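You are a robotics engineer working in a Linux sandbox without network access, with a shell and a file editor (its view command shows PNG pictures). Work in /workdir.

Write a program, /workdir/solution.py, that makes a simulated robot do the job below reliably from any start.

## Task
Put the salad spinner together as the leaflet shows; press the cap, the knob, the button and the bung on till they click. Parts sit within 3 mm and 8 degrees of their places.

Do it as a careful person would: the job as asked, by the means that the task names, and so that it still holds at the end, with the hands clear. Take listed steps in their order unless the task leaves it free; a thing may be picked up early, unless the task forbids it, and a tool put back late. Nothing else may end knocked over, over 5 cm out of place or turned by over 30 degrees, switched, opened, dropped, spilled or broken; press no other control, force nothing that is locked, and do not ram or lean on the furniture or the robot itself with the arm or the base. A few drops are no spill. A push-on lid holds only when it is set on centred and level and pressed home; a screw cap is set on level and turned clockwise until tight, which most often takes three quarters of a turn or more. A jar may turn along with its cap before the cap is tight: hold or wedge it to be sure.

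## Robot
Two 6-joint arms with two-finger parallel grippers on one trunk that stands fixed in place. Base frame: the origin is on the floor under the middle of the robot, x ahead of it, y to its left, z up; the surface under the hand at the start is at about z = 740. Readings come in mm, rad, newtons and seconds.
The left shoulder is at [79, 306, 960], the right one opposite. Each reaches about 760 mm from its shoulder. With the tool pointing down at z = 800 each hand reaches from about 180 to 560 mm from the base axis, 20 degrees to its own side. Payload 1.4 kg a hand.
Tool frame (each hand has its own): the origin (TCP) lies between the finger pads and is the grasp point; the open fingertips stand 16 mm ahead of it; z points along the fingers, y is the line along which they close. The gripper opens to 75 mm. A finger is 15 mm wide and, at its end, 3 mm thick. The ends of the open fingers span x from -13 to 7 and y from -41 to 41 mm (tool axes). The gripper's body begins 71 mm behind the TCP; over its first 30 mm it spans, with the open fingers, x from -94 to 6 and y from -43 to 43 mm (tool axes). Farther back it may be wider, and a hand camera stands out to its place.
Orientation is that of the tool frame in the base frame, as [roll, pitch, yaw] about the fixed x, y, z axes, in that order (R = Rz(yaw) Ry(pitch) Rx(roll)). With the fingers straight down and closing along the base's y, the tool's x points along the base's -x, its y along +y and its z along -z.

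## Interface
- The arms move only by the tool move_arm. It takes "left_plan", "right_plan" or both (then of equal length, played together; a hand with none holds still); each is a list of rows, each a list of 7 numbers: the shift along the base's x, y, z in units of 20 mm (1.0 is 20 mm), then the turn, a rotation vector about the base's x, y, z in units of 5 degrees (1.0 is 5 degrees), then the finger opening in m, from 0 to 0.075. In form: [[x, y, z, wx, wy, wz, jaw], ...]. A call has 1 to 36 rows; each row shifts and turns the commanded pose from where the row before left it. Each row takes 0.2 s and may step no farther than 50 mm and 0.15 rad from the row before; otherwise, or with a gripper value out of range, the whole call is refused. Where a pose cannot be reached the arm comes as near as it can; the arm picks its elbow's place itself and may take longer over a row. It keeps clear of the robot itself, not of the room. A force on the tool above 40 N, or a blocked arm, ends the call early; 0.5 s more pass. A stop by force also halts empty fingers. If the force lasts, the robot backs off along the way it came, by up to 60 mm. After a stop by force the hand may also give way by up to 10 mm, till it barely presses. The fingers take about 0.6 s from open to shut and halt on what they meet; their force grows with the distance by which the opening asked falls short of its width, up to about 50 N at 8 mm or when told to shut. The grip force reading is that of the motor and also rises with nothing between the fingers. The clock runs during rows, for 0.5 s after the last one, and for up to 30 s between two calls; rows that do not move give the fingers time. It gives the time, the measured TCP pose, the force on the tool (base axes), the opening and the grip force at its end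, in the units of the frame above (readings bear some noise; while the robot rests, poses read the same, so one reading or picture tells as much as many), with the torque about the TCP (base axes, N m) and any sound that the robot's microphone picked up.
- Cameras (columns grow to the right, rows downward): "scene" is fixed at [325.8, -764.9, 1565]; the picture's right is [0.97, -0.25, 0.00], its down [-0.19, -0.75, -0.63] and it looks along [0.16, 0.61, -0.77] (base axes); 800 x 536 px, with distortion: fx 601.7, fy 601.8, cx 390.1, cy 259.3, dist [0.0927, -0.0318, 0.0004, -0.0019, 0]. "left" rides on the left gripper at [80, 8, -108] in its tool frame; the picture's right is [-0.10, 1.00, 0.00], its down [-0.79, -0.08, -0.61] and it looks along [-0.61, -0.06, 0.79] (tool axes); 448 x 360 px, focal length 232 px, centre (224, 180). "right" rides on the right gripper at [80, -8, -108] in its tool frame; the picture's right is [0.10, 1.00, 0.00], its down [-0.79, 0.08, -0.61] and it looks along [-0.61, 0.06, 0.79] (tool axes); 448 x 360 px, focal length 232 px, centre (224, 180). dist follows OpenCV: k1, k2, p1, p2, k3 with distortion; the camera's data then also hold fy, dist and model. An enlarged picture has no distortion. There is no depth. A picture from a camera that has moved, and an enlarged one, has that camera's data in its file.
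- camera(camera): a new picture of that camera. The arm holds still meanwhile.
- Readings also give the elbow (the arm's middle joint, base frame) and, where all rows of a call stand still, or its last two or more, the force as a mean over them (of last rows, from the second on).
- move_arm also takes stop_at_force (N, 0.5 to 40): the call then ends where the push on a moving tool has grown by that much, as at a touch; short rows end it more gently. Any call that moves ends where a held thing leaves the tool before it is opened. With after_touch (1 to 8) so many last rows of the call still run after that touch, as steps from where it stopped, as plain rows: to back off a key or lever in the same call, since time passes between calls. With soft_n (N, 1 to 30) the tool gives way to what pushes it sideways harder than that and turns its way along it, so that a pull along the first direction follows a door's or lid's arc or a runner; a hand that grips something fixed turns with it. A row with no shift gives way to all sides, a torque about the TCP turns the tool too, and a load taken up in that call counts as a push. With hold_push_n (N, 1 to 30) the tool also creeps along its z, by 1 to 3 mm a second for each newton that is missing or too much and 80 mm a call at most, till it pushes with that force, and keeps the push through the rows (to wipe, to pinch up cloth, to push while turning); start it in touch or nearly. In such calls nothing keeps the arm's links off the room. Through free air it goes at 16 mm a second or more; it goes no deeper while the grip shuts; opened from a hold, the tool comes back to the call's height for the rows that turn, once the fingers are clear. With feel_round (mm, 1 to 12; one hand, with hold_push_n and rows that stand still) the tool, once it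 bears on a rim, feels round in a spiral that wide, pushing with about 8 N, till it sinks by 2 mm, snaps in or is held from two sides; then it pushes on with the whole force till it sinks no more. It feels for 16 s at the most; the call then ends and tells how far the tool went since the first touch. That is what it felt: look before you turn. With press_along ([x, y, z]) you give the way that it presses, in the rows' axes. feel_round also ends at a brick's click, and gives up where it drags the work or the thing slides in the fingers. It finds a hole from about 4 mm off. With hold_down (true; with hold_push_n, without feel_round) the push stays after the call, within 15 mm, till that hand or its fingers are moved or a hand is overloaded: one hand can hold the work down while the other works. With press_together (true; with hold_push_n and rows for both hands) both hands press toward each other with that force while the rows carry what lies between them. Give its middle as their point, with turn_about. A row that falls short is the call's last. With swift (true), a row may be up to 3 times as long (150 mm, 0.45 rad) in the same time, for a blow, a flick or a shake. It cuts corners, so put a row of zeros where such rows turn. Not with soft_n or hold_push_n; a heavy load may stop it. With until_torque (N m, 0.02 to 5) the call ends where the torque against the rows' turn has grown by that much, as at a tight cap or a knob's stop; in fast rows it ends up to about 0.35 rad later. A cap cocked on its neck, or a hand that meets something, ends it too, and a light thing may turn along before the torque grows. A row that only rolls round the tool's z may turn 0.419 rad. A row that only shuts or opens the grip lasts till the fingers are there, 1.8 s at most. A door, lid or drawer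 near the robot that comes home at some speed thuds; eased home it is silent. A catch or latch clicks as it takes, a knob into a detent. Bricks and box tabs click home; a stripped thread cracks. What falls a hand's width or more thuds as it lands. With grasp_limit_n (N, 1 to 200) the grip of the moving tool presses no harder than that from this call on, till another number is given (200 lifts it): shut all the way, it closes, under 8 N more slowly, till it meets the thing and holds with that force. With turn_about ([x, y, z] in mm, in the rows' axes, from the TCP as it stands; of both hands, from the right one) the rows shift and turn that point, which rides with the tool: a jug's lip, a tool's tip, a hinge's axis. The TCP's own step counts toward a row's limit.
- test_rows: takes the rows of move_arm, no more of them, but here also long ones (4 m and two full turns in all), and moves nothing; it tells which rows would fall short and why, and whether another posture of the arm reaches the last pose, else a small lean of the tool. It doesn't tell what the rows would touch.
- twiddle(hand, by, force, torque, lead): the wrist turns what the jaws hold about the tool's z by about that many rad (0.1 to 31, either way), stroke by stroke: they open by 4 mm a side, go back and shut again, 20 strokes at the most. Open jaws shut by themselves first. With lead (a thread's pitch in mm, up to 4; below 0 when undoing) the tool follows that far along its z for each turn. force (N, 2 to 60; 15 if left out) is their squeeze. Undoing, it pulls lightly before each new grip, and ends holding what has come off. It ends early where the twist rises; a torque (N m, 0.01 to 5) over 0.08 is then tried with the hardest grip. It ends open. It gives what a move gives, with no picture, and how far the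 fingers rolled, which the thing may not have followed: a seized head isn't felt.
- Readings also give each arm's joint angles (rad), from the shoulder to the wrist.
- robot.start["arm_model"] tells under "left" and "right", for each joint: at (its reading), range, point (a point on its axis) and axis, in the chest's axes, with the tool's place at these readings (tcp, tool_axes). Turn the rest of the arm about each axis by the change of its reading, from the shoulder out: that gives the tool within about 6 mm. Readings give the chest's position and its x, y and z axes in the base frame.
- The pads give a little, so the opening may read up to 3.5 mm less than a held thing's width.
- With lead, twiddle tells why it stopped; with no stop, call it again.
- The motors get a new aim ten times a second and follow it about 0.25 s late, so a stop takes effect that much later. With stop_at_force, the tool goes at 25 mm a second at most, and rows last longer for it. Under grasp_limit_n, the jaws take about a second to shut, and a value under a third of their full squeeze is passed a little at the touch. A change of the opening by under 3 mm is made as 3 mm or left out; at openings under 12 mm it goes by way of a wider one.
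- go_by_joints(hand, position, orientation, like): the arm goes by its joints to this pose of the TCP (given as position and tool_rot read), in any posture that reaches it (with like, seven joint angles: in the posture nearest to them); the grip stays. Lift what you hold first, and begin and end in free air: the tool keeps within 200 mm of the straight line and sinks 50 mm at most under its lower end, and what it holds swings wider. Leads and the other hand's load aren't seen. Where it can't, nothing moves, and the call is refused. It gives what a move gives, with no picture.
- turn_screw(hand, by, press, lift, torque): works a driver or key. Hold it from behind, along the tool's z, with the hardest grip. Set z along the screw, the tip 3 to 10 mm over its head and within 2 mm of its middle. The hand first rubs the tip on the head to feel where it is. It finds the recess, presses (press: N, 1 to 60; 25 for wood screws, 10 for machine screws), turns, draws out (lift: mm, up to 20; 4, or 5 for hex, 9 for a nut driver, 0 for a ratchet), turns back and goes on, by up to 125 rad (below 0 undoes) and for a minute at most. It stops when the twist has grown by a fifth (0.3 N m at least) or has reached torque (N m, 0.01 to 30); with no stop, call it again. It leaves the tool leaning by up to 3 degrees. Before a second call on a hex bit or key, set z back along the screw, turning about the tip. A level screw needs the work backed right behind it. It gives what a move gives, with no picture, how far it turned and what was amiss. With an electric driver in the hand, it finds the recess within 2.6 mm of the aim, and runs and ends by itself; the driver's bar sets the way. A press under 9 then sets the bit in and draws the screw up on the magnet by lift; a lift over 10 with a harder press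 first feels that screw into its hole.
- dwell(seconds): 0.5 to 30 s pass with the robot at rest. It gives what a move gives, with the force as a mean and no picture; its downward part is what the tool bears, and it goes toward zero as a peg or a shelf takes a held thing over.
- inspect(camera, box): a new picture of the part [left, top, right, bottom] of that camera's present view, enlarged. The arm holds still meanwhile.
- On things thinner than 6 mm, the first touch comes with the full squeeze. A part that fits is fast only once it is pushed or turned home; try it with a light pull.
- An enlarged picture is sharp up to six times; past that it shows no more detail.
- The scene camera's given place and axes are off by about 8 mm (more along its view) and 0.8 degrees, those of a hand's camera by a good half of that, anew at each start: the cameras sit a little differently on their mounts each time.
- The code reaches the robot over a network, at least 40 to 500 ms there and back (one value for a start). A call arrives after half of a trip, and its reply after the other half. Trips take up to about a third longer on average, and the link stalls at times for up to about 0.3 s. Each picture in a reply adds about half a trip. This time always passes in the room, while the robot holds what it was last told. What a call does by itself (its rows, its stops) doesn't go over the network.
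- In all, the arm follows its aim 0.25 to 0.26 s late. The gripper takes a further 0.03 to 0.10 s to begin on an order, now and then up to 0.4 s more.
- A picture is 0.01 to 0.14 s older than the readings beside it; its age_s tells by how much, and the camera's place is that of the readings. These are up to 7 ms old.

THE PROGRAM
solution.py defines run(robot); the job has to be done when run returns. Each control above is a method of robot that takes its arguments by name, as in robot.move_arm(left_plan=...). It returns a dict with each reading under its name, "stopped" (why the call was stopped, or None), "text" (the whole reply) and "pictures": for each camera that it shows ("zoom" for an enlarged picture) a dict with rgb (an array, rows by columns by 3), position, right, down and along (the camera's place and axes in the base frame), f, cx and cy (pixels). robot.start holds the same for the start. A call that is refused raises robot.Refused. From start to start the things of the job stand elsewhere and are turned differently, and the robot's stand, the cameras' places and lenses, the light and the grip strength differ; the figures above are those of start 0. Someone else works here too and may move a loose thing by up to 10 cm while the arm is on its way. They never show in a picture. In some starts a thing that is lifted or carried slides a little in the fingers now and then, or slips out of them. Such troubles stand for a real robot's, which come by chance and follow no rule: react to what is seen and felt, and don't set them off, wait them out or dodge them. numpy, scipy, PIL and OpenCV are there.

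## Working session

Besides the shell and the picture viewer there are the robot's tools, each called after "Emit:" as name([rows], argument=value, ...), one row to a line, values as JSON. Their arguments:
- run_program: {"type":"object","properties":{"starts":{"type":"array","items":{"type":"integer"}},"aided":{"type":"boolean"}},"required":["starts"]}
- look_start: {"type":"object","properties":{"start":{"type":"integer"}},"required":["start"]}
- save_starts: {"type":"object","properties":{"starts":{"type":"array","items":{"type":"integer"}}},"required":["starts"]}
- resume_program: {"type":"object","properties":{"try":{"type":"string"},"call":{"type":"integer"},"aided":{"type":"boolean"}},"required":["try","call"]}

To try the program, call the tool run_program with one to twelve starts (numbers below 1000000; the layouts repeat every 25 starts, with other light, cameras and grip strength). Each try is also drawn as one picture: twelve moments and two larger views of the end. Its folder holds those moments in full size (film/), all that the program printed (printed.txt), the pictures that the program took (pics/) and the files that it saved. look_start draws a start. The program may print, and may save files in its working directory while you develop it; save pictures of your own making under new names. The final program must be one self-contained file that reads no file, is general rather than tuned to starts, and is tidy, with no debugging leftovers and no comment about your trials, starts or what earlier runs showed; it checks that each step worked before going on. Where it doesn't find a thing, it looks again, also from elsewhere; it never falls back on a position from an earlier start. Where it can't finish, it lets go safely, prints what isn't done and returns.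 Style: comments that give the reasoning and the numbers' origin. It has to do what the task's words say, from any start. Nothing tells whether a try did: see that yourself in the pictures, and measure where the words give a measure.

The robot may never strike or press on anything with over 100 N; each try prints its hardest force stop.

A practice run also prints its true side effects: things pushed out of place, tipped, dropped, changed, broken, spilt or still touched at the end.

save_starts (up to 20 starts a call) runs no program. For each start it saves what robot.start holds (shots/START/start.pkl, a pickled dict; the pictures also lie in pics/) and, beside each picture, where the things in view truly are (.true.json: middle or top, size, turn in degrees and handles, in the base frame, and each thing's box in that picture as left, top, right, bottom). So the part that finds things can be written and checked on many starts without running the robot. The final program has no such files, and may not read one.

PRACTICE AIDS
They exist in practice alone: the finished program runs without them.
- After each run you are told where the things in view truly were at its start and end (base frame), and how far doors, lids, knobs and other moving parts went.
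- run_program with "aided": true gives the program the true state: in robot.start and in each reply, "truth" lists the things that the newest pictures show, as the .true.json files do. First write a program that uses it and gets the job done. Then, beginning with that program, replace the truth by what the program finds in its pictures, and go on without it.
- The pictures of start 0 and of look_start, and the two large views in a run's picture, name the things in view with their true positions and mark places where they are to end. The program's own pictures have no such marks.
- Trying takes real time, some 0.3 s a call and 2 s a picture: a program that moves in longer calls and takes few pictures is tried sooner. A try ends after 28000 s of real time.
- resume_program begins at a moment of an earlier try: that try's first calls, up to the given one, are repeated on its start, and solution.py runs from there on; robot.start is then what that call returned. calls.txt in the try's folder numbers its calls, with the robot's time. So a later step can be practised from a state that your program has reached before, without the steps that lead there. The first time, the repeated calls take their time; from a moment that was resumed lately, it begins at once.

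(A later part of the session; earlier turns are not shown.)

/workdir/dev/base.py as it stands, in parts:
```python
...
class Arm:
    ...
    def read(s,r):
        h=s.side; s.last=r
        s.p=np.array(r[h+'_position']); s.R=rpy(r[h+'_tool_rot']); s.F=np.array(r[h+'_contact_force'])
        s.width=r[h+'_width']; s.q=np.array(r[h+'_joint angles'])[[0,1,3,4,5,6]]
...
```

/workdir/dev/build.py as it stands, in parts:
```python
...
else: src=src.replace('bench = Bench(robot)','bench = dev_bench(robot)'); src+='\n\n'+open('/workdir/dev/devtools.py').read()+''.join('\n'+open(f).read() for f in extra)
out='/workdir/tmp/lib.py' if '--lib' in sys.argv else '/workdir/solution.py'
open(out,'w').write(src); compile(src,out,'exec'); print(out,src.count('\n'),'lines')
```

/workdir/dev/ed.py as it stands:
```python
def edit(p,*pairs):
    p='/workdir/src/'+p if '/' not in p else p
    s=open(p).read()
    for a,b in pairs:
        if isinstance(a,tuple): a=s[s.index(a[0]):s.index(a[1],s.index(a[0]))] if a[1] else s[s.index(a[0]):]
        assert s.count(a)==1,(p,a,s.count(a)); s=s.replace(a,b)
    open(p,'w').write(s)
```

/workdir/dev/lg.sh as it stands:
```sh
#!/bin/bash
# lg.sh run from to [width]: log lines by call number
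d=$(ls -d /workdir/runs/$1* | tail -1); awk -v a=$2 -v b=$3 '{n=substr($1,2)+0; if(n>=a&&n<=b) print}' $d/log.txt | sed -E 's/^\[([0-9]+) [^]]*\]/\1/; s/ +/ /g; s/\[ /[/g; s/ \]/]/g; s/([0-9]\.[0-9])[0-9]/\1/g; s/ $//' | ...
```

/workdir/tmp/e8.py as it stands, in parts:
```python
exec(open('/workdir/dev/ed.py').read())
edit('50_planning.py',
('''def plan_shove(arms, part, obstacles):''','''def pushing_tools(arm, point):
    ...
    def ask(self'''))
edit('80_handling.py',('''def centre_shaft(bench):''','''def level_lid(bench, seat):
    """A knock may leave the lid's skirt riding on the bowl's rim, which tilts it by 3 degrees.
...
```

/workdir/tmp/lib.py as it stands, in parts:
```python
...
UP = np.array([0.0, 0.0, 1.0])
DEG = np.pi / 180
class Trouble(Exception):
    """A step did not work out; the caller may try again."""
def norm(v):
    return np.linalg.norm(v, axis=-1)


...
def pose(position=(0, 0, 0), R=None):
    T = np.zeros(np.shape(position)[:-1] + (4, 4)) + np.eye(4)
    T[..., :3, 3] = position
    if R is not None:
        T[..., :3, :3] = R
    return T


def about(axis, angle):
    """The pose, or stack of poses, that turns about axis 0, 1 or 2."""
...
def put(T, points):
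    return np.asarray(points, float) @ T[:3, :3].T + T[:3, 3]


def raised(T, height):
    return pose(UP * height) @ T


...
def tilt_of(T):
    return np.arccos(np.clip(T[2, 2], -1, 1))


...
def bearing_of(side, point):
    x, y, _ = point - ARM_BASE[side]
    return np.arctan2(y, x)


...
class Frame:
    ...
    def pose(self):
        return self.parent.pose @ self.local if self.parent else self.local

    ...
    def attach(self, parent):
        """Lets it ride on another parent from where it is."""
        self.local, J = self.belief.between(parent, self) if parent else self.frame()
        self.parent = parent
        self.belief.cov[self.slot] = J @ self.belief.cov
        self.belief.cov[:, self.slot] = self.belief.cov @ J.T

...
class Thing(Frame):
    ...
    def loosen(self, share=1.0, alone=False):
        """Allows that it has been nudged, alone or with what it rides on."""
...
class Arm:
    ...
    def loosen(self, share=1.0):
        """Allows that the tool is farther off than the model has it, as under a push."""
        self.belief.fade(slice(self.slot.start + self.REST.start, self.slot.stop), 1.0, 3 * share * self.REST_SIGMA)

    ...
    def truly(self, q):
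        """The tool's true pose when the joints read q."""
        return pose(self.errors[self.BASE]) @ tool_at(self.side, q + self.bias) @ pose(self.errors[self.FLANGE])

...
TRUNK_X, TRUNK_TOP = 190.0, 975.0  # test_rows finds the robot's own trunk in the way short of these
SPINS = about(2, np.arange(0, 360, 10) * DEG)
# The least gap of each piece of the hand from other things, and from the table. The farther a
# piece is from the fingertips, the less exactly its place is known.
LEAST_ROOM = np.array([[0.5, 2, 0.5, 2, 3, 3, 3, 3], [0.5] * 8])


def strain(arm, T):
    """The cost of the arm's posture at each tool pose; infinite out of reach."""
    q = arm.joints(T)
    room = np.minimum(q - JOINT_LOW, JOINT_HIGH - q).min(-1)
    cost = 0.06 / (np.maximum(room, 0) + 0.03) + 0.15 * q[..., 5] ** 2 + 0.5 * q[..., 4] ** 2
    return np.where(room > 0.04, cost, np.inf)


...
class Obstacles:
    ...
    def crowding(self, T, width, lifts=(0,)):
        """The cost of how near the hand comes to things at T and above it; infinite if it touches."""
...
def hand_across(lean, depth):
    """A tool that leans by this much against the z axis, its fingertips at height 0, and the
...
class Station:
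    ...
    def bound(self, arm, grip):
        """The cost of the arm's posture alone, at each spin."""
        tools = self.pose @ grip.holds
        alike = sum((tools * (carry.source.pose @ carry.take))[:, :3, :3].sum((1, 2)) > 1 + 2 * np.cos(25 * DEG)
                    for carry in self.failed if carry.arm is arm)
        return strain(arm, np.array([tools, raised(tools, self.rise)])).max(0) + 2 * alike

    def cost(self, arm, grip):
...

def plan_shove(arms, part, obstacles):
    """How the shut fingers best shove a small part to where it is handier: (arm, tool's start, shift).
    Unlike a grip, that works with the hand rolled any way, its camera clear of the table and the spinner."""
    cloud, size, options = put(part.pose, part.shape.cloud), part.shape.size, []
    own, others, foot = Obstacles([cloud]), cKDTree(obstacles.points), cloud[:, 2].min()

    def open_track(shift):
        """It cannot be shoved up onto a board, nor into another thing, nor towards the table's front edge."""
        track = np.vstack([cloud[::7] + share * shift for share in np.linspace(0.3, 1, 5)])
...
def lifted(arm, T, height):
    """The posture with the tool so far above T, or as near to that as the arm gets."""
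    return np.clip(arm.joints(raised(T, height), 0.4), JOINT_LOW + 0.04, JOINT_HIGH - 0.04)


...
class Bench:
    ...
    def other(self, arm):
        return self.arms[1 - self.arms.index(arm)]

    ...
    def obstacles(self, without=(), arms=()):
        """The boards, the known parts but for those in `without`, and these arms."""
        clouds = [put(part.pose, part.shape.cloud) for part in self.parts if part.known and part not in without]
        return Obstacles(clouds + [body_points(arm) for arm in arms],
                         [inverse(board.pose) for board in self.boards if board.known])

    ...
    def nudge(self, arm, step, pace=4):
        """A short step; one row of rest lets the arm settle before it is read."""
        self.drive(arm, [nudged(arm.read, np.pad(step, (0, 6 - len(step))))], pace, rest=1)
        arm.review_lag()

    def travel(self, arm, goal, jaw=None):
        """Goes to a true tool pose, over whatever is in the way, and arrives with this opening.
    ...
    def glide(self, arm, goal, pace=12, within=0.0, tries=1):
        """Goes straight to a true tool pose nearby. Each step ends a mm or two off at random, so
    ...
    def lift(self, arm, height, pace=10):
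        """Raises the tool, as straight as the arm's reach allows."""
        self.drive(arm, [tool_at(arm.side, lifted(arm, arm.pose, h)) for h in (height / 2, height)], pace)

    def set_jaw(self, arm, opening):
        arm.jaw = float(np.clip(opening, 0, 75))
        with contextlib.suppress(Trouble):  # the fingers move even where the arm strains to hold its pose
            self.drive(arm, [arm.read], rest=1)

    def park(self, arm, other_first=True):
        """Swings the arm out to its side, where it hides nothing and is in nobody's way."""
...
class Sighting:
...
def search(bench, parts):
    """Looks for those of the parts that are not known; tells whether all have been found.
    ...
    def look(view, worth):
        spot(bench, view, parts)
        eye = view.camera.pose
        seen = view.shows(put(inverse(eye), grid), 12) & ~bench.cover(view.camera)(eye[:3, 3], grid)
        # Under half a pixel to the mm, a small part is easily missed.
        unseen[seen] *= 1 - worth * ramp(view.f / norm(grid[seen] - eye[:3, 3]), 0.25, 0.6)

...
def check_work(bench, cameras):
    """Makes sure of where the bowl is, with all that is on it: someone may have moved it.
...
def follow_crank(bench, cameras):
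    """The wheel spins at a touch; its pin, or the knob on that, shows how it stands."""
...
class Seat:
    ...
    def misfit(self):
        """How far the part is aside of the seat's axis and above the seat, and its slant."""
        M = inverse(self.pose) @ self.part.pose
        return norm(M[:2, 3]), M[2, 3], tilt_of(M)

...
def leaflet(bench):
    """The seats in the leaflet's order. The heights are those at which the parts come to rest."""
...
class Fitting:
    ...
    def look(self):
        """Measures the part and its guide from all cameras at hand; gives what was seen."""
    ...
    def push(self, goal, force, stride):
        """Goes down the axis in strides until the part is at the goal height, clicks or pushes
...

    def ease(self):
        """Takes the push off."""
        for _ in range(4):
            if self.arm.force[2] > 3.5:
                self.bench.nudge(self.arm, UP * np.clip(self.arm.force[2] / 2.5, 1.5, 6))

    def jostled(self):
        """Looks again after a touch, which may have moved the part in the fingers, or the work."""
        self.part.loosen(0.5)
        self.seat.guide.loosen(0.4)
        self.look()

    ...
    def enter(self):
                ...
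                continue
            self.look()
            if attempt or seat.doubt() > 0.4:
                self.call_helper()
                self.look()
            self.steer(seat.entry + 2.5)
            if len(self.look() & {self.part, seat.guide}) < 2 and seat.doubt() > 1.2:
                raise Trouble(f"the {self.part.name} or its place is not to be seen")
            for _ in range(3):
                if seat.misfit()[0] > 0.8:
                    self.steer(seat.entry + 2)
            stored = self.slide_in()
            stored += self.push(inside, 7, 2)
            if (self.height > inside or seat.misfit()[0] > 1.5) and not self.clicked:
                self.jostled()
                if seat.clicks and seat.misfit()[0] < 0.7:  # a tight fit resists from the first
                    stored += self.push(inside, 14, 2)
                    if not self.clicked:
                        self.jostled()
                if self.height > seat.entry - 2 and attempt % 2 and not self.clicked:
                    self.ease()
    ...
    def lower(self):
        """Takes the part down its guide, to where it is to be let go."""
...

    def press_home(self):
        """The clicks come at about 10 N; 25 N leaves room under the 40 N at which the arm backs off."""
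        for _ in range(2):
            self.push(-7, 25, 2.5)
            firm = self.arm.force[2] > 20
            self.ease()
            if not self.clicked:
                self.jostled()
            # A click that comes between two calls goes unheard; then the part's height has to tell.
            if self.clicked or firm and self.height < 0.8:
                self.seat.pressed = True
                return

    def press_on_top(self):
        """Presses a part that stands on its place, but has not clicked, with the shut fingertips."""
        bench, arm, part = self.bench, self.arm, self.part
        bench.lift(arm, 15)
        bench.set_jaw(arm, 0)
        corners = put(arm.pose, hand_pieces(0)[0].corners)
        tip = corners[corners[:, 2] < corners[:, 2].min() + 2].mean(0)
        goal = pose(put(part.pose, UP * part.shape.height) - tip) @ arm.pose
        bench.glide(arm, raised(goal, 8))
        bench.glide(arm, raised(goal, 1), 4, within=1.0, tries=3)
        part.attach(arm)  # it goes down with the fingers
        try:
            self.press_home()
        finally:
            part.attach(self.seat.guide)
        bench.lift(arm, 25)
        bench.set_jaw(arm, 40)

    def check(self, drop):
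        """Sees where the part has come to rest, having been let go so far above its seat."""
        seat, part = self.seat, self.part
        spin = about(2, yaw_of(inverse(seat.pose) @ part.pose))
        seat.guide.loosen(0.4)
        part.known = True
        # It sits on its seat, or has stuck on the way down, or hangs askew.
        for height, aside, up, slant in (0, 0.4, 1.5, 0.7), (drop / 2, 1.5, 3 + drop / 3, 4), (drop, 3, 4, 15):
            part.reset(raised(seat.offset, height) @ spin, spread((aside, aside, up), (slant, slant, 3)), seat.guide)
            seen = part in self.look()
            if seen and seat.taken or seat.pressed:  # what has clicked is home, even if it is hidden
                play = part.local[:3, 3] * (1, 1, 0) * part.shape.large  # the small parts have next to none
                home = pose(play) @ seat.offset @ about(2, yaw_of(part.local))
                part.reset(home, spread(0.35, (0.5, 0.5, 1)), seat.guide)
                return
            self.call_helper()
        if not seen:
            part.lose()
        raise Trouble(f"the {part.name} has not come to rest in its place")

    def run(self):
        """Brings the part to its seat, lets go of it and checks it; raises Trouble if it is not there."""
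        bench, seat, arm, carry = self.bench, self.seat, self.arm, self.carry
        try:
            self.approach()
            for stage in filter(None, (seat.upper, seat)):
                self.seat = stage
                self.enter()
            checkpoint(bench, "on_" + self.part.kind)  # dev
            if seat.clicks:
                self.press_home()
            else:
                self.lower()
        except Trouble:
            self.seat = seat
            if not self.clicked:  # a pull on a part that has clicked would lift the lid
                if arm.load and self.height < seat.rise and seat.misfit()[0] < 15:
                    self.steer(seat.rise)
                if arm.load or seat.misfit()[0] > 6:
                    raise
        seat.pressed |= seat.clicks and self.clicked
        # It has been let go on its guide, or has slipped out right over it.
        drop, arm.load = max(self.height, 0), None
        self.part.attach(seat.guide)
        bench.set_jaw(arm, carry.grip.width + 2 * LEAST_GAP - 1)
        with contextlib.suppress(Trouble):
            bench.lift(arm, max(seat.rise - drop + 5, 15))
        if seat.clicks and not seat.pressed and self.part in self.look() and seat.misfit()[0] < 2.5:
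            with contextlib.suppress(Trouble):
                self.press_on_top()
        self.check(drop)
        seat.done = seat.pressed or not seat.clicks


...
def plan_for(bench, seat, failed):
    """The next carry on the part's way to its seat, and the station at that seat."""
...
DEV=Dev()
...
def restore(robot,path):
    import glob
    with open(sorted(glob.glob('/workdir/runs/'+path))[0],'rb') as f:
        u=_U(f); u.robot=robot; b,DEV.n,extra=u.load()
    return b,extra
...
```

```bash
cd /workdir; cat > tmp/give.py <<'EOF'
import re,glob,numpy as np
rows=[]
for f in sorted(glob.glob('runs/03[2-9]*/log.txt')):
    kind=lean=None; seq=[]
    for l in open(f):
        m=re.search(r'===== (\w+).*lean -?\d+>(-?\d+)',l)
        if m: kind,lean=m[1],int(m[2]); seq=[]
        m=re.search(r'move \w \d+ \[([^\]]*)\] -> \[([^\]]*)\] F \[([^\]]*)\]',l)
        if m:
            d,p,F=(np.array(x.split(),float) for x in m.groups()); seq.append((d[2],p[2],F[2],norm(F[:2]) if 0 else np.hypot(*F[:2])))
            if 'heard: snap' in l and len(seq)>3:
                s=np.array(seq[:-1]); k=len(s)-1
                while k>0 and s[k,2]>2.5: k-=1
                if len(s)-k>1:
                    stored=-(s[k+1:,0].sum()-(s[-1,1]-s[k,1])); rows.append((kind,lean,stored,s[-1,2]-s[k,2],s[-1,2],seq[-1][2],len(s)-k))
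                else: rows.append((kind,lean,0,0,s[-1,2],seq[-1][2],1))
for kind in ('cap','knob','button','bung'):
    r=np.array([x[1:] for x in rows if x[0]==kind],float)
    print(kind,len(r),'force before click: median %.0f max %.0f'%(np.median(r[:,3]),r[:,3].max()),'stored max %.0f'%r[:,1].max())
r=np.array([x[1:] for x in rows if x[3]>3],float)
for lo in range(-10,80,10):
    q=r[(r[:,0]>=lo)&(r[:,0]<lo+10)]
    if len(q): print(lo,len(q),'mm/N median %.1f max %.1f'%(np.median(q[:,1]/q[:,2]),(q[:,1]/q[:,2]).max()),'stored median %.0f max %.0f'%(np.median(q[:,1]),q[:,1].max()),'strides %.0f'%np.median(q[:,5]))
EOF
python3 tmp/give.py
```

```text
cap 24 force before click: median 7 max 10 stored max 11
knob 24 force before click: median 13 max 16 stored max 38
button 24 force before click: median 4 max 7 stored max 5
bung 24 force before click: median 13 max 14 stored max 18
0 4 mm/N median 0.5 max 0.8 stored median 7 max 9 strides 8
10 20 mm/N median 0.5 max 1.0 stored median 3 max 8 strides 4
20 24 mm/N median 0.6 max 1.8 stored median 5 max 13 strides 4
30 6 mm/N median 1.5 max 2.1 stored median 10 max 21 strides 8
40 10 mm/N median 1.5 max 2.2 stored median 17 max 24 strides 11
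50 12 mm/N median 1.4 max 2.5 stored median 17 max 24 strides 12
60 4 mm/N median 2.1 max 2.5 stored median 26 max 33 strides 24
70 2 mm/N median 2.9 max 3.7 stored median 31 max 38 strides 22
```

```bash
cd /workdir; dev/lg.sh 039_start167 1351 1358 150 | grep -E "move" | cut -c1-120; f=$(grep -l "===== knob.*lean 19>65" runs/03[2-9]*/log.txt); echo $f; n=$(grep -A400 "===== knob.*lean 19>65" $f | grep -m1 "heard: snap" | sed -E 's/^\[([0-9]+).*/\1/'); dev/lg.sh $(basename $(dirname $f)) $((n-22)) $((n+7)) 150 | grep -E "move|seen at" | cut -c1-110
```

```text
1351 move r 3 [-2.3 -0.7 -4.4] -> [403. 128.4 885.8] F [-7.4 -8.1 13.8] w 21.4 53.0 heard: snap
1352 move r 4 [0.6 0.6 8.4] -> [403.4 127.6 887.5] F [-0.8 0.1 7.] w 21.4 52.8
1353 move r 2 [-0.0 -0.0 2.5] -> [403.5 126.6 888.5] F [0.7 1.8 6.2] w 21.4 53.1
1354 move r 2 [-0.2 -0.2 1.9] -> [403.2 126.2 888.7] F [0.9 2.4 4.4] w 21.4 53.2
1355 move r 2 [0. 0. 1.7] -> [403.3 125.8 889.4] F [0.7 2.1 4.6] w 21.4 52.7
1356 move r 2 [0. 0. 0.] -> [394.9 113. 867.6] F [-0.4 -0.9 2.1] w 31.4 0.0
1357 move r 6 [0.0 -0.1 33.6] -> [392.2 108.9 893.1] F [-1. -0.2 -1.9] w 31.4 0.1
runs/032_start138/log.txt
764 move r 2 [-0.2 -1.2 -1.7] -> [375.9 -4.1 930.4] F [-4.2 -5.4 4.3] w 21.4 52.3 stops so far: 1
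765 move r 3 [-2.5 0.1 -2.0] -> [376.1 -4.3 930.3] F [-1.7 -1.4 4.2] w 21.4 52.0 stops so far: 1
766 move r 3 [-0.3 -0.5 -1.4] -> [374.9 -4.2 929.7] F [0.4 -1.4 4.7] w 21.4 52.1 stops so far: 1
767 move r 3 [-1.2 -1.0 -4.8] -> [376.2 -4.2 929.2] F [-5.9 -5.9 7.2] w 21.4 52.2 stops so far: 1
768 move r 3 [1.1 -1.3 0.6] -> [376.6 -6.1 929.2] F [-1.3 -1.6 6.6] w 21.4 52.6 stops so far: 1
769 move r 3 [0.4 -1.6 -2.7] -> [376.6 -4.9 929.5] F [-3.9 -3.1 5.4] w 21.4 52.0 stops so far: 1
770 move r 3 [-0.6 -0.2 -0.7] -> [375.9 -5.3 928.7] F [-2. -1.5 7.7] w 21.4 52.0 stops so far: 1
771 move r 2 [-1.1 -0.6 -2.9] -> [376.2 -5.1 929.] F [-3.3 -3.7 6.2] w 21.4 51.7 stops so far: 1
772 move r 3 [-0.5 -0.2 -1.2] -> [375.7 -4.7 928.3] F [-4.7 -4.6 12.5] w 21.4 52.2 stops so far: 1
773 move r 2 [-1.5 -1.1 -3.4] -> [375.8 -4.3 928.6] F [-4.6 -6.4 9.3] w 21.4 52.3 stops so far: 1
774 move r 3 [-1.6 0.6 -0.3] -> [375.9 -5.1 928.] F [-4.2 -4.3 11.6] w 21.4 51.7 stops so far: 1
775 move r 2 [-0.7 -1.3 -2.5] -> [375.2 -5.4 928.2] F [-1.7 -1. 10.] w 21.4 52.2 stops so far: 1
776 move r 2 [-0.1 -1.0 -2.5] -> [375.6 -4.5 928.2] F [-3.4 -3.8 9.1] w 21.4 51.1 stops so far: 1
777 move r 3 [0.1 0.1 4.1] -> [375.4 -5.1 929.1] F [2.5 1.4 3.7] w 21.4 51.7 stops so far: 1
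778 move r 2 [-0.2 -0.2 0.6] -> [375.3 -4.9 929.2] F [1. 1.9 4.3] w 21.4 51.3 stops so far: 1
779 move r 2 [0.0 0.0 1.8] -> [375.8 -5.6 929.4] F [2.2 2.6 2.8] w 21.4 51.8 stops so far: 1
781 seen at [-0.0 -1.2 1.6] slant 1.3 doubt 0.4
782 move r 2 [-0.6 1.4 -2.3] -> [375.7 -6.4 928.1] F [-0.9 -1.4 8.9] w 21.4 51.7 stops so far: 1
783 move r 3 [1.5 -0.7 -3.3] -> [375.8 -5.2 927.8] F [-3.1 -4.8 10.6] w 21.4 52.0 stops so far: 1
784 move r 2 [-0.3 -0.0 -2.5] -> [375.5 -4.5 927.2] F [-7.5 -9.7 15.3] w 21.4 52.3 stops so far: 1
785 move r 3 [-1.8 0.2 -1.6] -> [375.5 -4.6 927.] F [-7. -7.7 14.9] w 21.4 51.9 stops so far: 1
786 move r 3 [1.9 -2.4 -2.0] -> [375.3 -4. 926.4] F [-6.2 -7.5 10.8] w 21.4 52.4 heard: snap stops so far: 1
787 move r 3 [0.0 0.0 4.4] -> [375.6 -4.1 927.1] F [-1.7 -0.7 6.7] w 21.4 52.2 stops so far: 1
788 move r 2 [-0.0 -0.0 2.5] -> [376.2 -5.2 927.5] F [0.3 1.7 4.7] w 21.4 52.4 stops so far: 1
789 move r 2 [-0.2 -0.1 1.2] -> [375.9 -5.7 927.8] F [1.2 0.9 3.9] w 21.4 51.9 stops so far: 1
790 move r 2 [-0.2 -0.1 0.9] -> [375.3 -6.8 928.1] F [-0.3 -0.6 4.3] w 21.4 51.9 stops so far: 1
791 move r 2 [0. 0. 0.] -> [366.3 -16.3 904.8] F [-1.4 -0.1 1.6] w 31.3 0.1 stops so far: 1
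792 move r 6 [-0.7 -0.0 32.8] -> [365.2 -17.2 933.3] F [-0.2 0.7 -1.7] w 31.3 0.1 stops so far: 1
```

```bash
cd /workdir; cp solution.py tmp/final_041.py; cp -r src tmp/src_041; cat > tmp/e.py <<'EOF'
exec(open('/workdir/dev/ed.py').read())
edit('50_planning.py',
("""        return strain(arm, np.array([tools, raised(tools, self.rise)])).max(0) + 2 * alike
""","""        flat = np.maximum(tools[:, 2, 2] + np.cos(FLAT), 0)
        return strain(arm, np.array([tools, raised(tools, self.rise)])).max(0) + 2 * alike + 8 * flat
"""),
("""SPINS = about(2, np.arange(0, 360, 10) * DEG)
""","""SPINS = about(2, np.arange(0, 360, 10) * DEG)
# An upright hand gives way by half a mm for each newton that it presses down with, a level one
# by 3 mm. Leaning farther than this, it steers poorly and shoves aside what it presses on.
FLAT = 53 * DEG
"""),
("""def plan_shove(arms, part, obstacles):""",'''def pressing_tool(arm, point, obstacles):
    """The tool's pose, less the point's, in which the shut fingertips best press down on that point."""
    def cost(hand):
        tool = pose(point) @ hand
        return strain(arm, raised(tool, 20)) + obstacles.crowding(tool, 0, (-4, 8, 20)) + 15 * (1 + hand[2, 2])

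    hand = min((about(2, bearing_of(arm.side, point) + heading * DEG) @ hand_across(lean * DEG, 2)
                for heading in range(-80, 81, 20) for lean in range(-10, 51, 10)), key=cost)
    if not np.isfinite(cost(hand)):
        raise Trouble(f"the {arm.side} hand cannot press there")
    return hand


def plan_shove(arms, part, obstacles):'''))
edit('80_handling.py',
(('    def ease(self):','    def jostled(self):'),'''    def ease(self, stored=None):
        """Takes the push off, lest the hand drop when it lets go. A pull would lift the work,
        so the last 8 mm of a stored step are taken back by feel."""
        if stored is not None and norm(stored[:3]) > 10:
            self.bench.nudge(self.arm, (8 / norm(stored[:3]) - 1) * stored)
        for _ in range(4):
            if self.arm.force[2] > 3.5:
                self.bench.nudge(self.arm, UP * np.clip(self.arm.force[2] / 2.5, 1.5, 6))

'''),
(('    def press_home(self):','    def check(self, drop):'),'''    def press_home(self):
        """The clicks come at 5 to 17 N; 25 N leaves room under the 40 N at which the arm backs off."""
        for _ in range(2):
            stored = self.push(-7, 25, 2.5)
            firm = self.arm.force[2] > 20
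            self.ease(stored)
            if not self.clicked:
                self.jostled()
            # A click that comes between two calls goes unheard; then the part's height has to tell.
            if self.clicked or firm and self.height < 0.8:
                self.seat.pressed = True
                return

    def press_on_top(self):
        """Presses a part that stands on its place, but has not clicked, with the shut fingertips."""
        bench, arm, part, top = self.bench, self.arm, self.part, UP * self.part.shape.height
        bench.park(bench.other(arm))
        del self.cameras[2:]
        hand = pressing_tool(arm, put(self.seat.pose, top), bench.obstacles([part]))
        bench.travel(arm, arm.truly(lifted(arm, pose(put(self.seat.pose, top)) @ hand, 20)), 0)
        check_work(bench, self.cameras)
        follow_crank(bench, self.cameras)
        part.loosen(alone=True)
        if part not in self.look() or self.seat.misfit()[0] > 2.5:
            raise Trouble(f"the {part.name} does not stand on its place")
        goal = pose(put(part.pose, top)) @ hand
        bench.glide(arm, raised(goal, 8))
        bench.glide(arm, raised(goal, 1.5), 4, within=1.0, tries=4)
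        part.attach(arm)  # it goes down with the fingers
        try:
            self.press_home()
        finally:
            part.attach(self.seat.guide)
        bench.lift(arm, 25)
        bench.set_jaw(arm, 40)

'''),
("""            if seat.clicks:
                self.press_home()
            else:
                self.lower()
""","""            if not seat.clicks:
                self.lower()
            elif arm.pose[2, 2] < -np.cos(FLAT):
                self.press_home()
            else:  # it is only set on, to be pressed from above
                self.ease(self.push(2.5, 7, 5))
"""),
("""        if seat.clicks and not seat.pressed and self.part in self.look() and seat.misfit()[0] < 2.5:
            with contextlib.suppress(Trouble):
                self.press_on_top()
""","""        for _ in range(3):
            if seat.clicks and not seat.pressed:
                with contextlib.suppress(Trouble):
                    self.press_on_top()
"""))
EOF
python3 tmp/e.py; python3 dev/build.py --lib; grep -n "def ease" -B2 -A12 src/80_handling.py | head -30; cat > tmp/t_knob.py <<'EOF'
import sys,glob
exec(open('/workdir/tmp/lib.py').read()); DEV.quiet=True
for ck in sorted(glob.glob('/workdir/runs/03[45]*/ck/*[0-9]_knob.pkl')):
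    b,i=restore(object(),ck[len('/workdir/runs/'):]); seat=leaflet(b)[i-1]; p=seat.part
    if not p.known: continue
    t=time.time(); c,target=plan_for(b,seat,[])
    if not c: print(ck[14:26],'none'); continue
    l=lambda T: 180-tilt_of(T)/DEG
    s=f'{ck[14:26]} {c.arm.side} lean {l(c.source.pose@c.take):.0f}>{l(c.target.pose@c.leave):.0f} cost {c.cost:.1f} {"" if c.target is target else "REST"} {time.time()-t:.0f}s |'
    for arm in b.arms:
        try:
            top=put(seat.pose,UP*p.shape.height); h=pressing_tool(arm,top,b.obstacles([p])); s+=f' {arm.side} press lean {l(h):.0f} strain {strain(arm,pose(top)@h):.1f}'
        except Trouble as e: s+=f' {e}'
    print(s,flush=True)
EOF
OMP_NUM_THREADS=1 timeout 500 python3 tmp/t_knob.py; for f in runs/03[45]*/log.txt; do echo -n "$(echo $f | cut -c6-17) "; grep -h "===== knob" $f | sed -E 's/.*(lean [-0-9>]+).*(cost.*)/\1 \2/' | tr '\n' ';'; echo; done
```

```text
/workdir/tmp/lib.py 2849 lines
289-        self.bench.nudge(self.arm, UP * 4 - np.clip(stored[:3], (-4, -4, -14), (4, 4, 0)))
290-
291:    def ease(self, stored=None):
292-        """Takes the push off, lest the hand drop when it lets go. A pull would lift the work,
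293-        so the last 8 mm of a stored step are taken back by feel."""
294-        if stored is not None and norm(stored[:3]) > 10:
295-            self.bench.nudge(self.arm, (8 / norm(stored[:3]) - 1) * stored)
296-        for _ in range(4):
297-            if self.arm.force[2] > 3.5:
298-                self.bench.nudge(self.arm, UP * np.clip(self.arm.force[2] / 2.5, 1.5, 6))
299-
300-    def jostled(self):
301-        """Looks again after a touch, which may have moved the part in the fingers, or the work."""
302-        self.part.loosen(0.5)
303-        self.seat.guide.loosen(0.4)
034_start127 left lean 28>20 cost 3.4 REST 7s | left press lean 10 strain 0.2 right press lean 10 strain 0.2
034_start140 left lean 32>50 cost 2.1  1s | left press lean 20 strain 0.1 right press lean 40 strain 0.2
034_start143 left lean 26>14 cost 4.7 REST 10s | left press lean 30 strain 0.1 right press lean 10 strain 0.1
034_start145 left lean 16>70 cost 8.5  3s | left press lean 10 strain 0.2 right press lean 10 strain 0.2
034_start146 left lean 33>50 cost 4.3  1s | left press lean 10 strain 0.1 right press lean 10 strain 0.2
034_start147 left lean 32>40 cost 4.5 REST 8s | left press lean 10 strain 0.2 right press lean 10 strain 0.2
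035_start153 left lean 20>10 cost 2.4 REST 12s | left press lean 10 strain 0.2 right press lean 20 strain 0.1
035_start156 left lean 38>45 cost 3.0  1s | left press lean 20 strain 0.1 right press lean 10 strain 0.2
035_start160 left lean 26>20 cost 2.9 REST 6s | left press lean 20 strain 0.1 right press lean 10 strain 0.1
035_start162 right lean 46>40 cost 2.8 REST 6s | left press lean 40 strain 0.1 right press lean 10 strain 0.1
035_start164 left lean 32>50 cost 2.8  1s | left press lean 10 strain 0.1 right press lean 10 strain 0.2
035_start169 right lean 44>40 cost 4.8  2s | left press lean 10 strain 0.3 right press lean 10 strain 0.1
034_start127 lean 37>30 cost 4.7/12.8;lean 35>50 cost 1.6/1.6;
034_start140 lean 28>55 cost 2.1/2.1;
034_start143 lean 26>14 cost 3.0/10.6;lean 34>50 cost 1.4/1.4;
034_start145 lean 16>70 cost 6.5/6.5;
034_start146 lean 29>55 cost 2.0/2.0;
034_start147 lean 22>22 cost 4.6/11.8;lean 34>50 cost 1.0/1.0;
035_start153 lean 42>45 cost 6.8/6.8;
035_start156 lean 38>45 cost 3.0/3.0;
035_start160 lean 36>30 cost 2.1/10.1;lean 29>55 cost 1.6/1.6;
035_start162 lean 36>30 cost 2.4/10.5;lean 24>60 cost 1.6/1.6;
035_start164 lean 38>55 cost 2.5/2.5;lean 43>40 cost 2.9/2.9;
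035_start169 lean 44>40 cost 4.8/4.8;
```

```bash
cd /workdir && ls src dev tmp | head -100 && wc -l src/*.py
```

```text
dev:
__pycache__
ba.py
base.py
build.py
camfit.py
colours.py
cover.py
cover2.py
cover3.py
cranktest.py
data.py
devtools.py
drop.py
ed.py
errfit.py
errfit2.py
exp1.py
exp2.py
exp3.py
exp4.py
findtest.py
fingerfit.py
fric.py
fric2.py
fric3.py
fric4.py
fric5.py
fric6.py
indep.py
lg.sh
mont.py
names.py
parfit.py
parfit2.py
pathtest.py
plantest.py
plantest2.py
probe_fric.py
probe_fric2.py
probe_fric3.py
recs.py
roomtest.py
shapes0.py
shovemap.py
show.py
sightsheet.py
sighttest.py
slip.py
swarmtest.py
tomo.py
vis.py

src:
00_head.py
10_geometry.py
20_shapes.py
30_belief.py
40_fitting.py
50_planning.py
60_bench.py
70_finding.py
75_searching.py
80_handling.py
90_job.py

tmp:
a.png
a.py
a.txt
b.png
b.txt
b1002.png
b1006.png
b1014.png
b1015.png
b1017.png
b977.png
b978.png
b980.png
b984.png
b988.png
b995.png
b996.png
b998.png
c.png
c1.txt
c2.txt
c26.txt
c30.txt
c5.txt
col.py
d.png
e.png
e.py
e1.py
e2.py
e3.py
e4.py
e5.py
    17 src/00_head.py
   164 src/10_geometry.py
   224 src/20_shapes.py
   221 src/30_belief.py
   217 src/40_fitting.py
   406 src/50_planning.py
   297 src/60_bench.py
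   292 src/70_finding.py
   196 src/75_searching.py
   485 src/80_handling.py
   183 src/90_job.py
  2702 total
```

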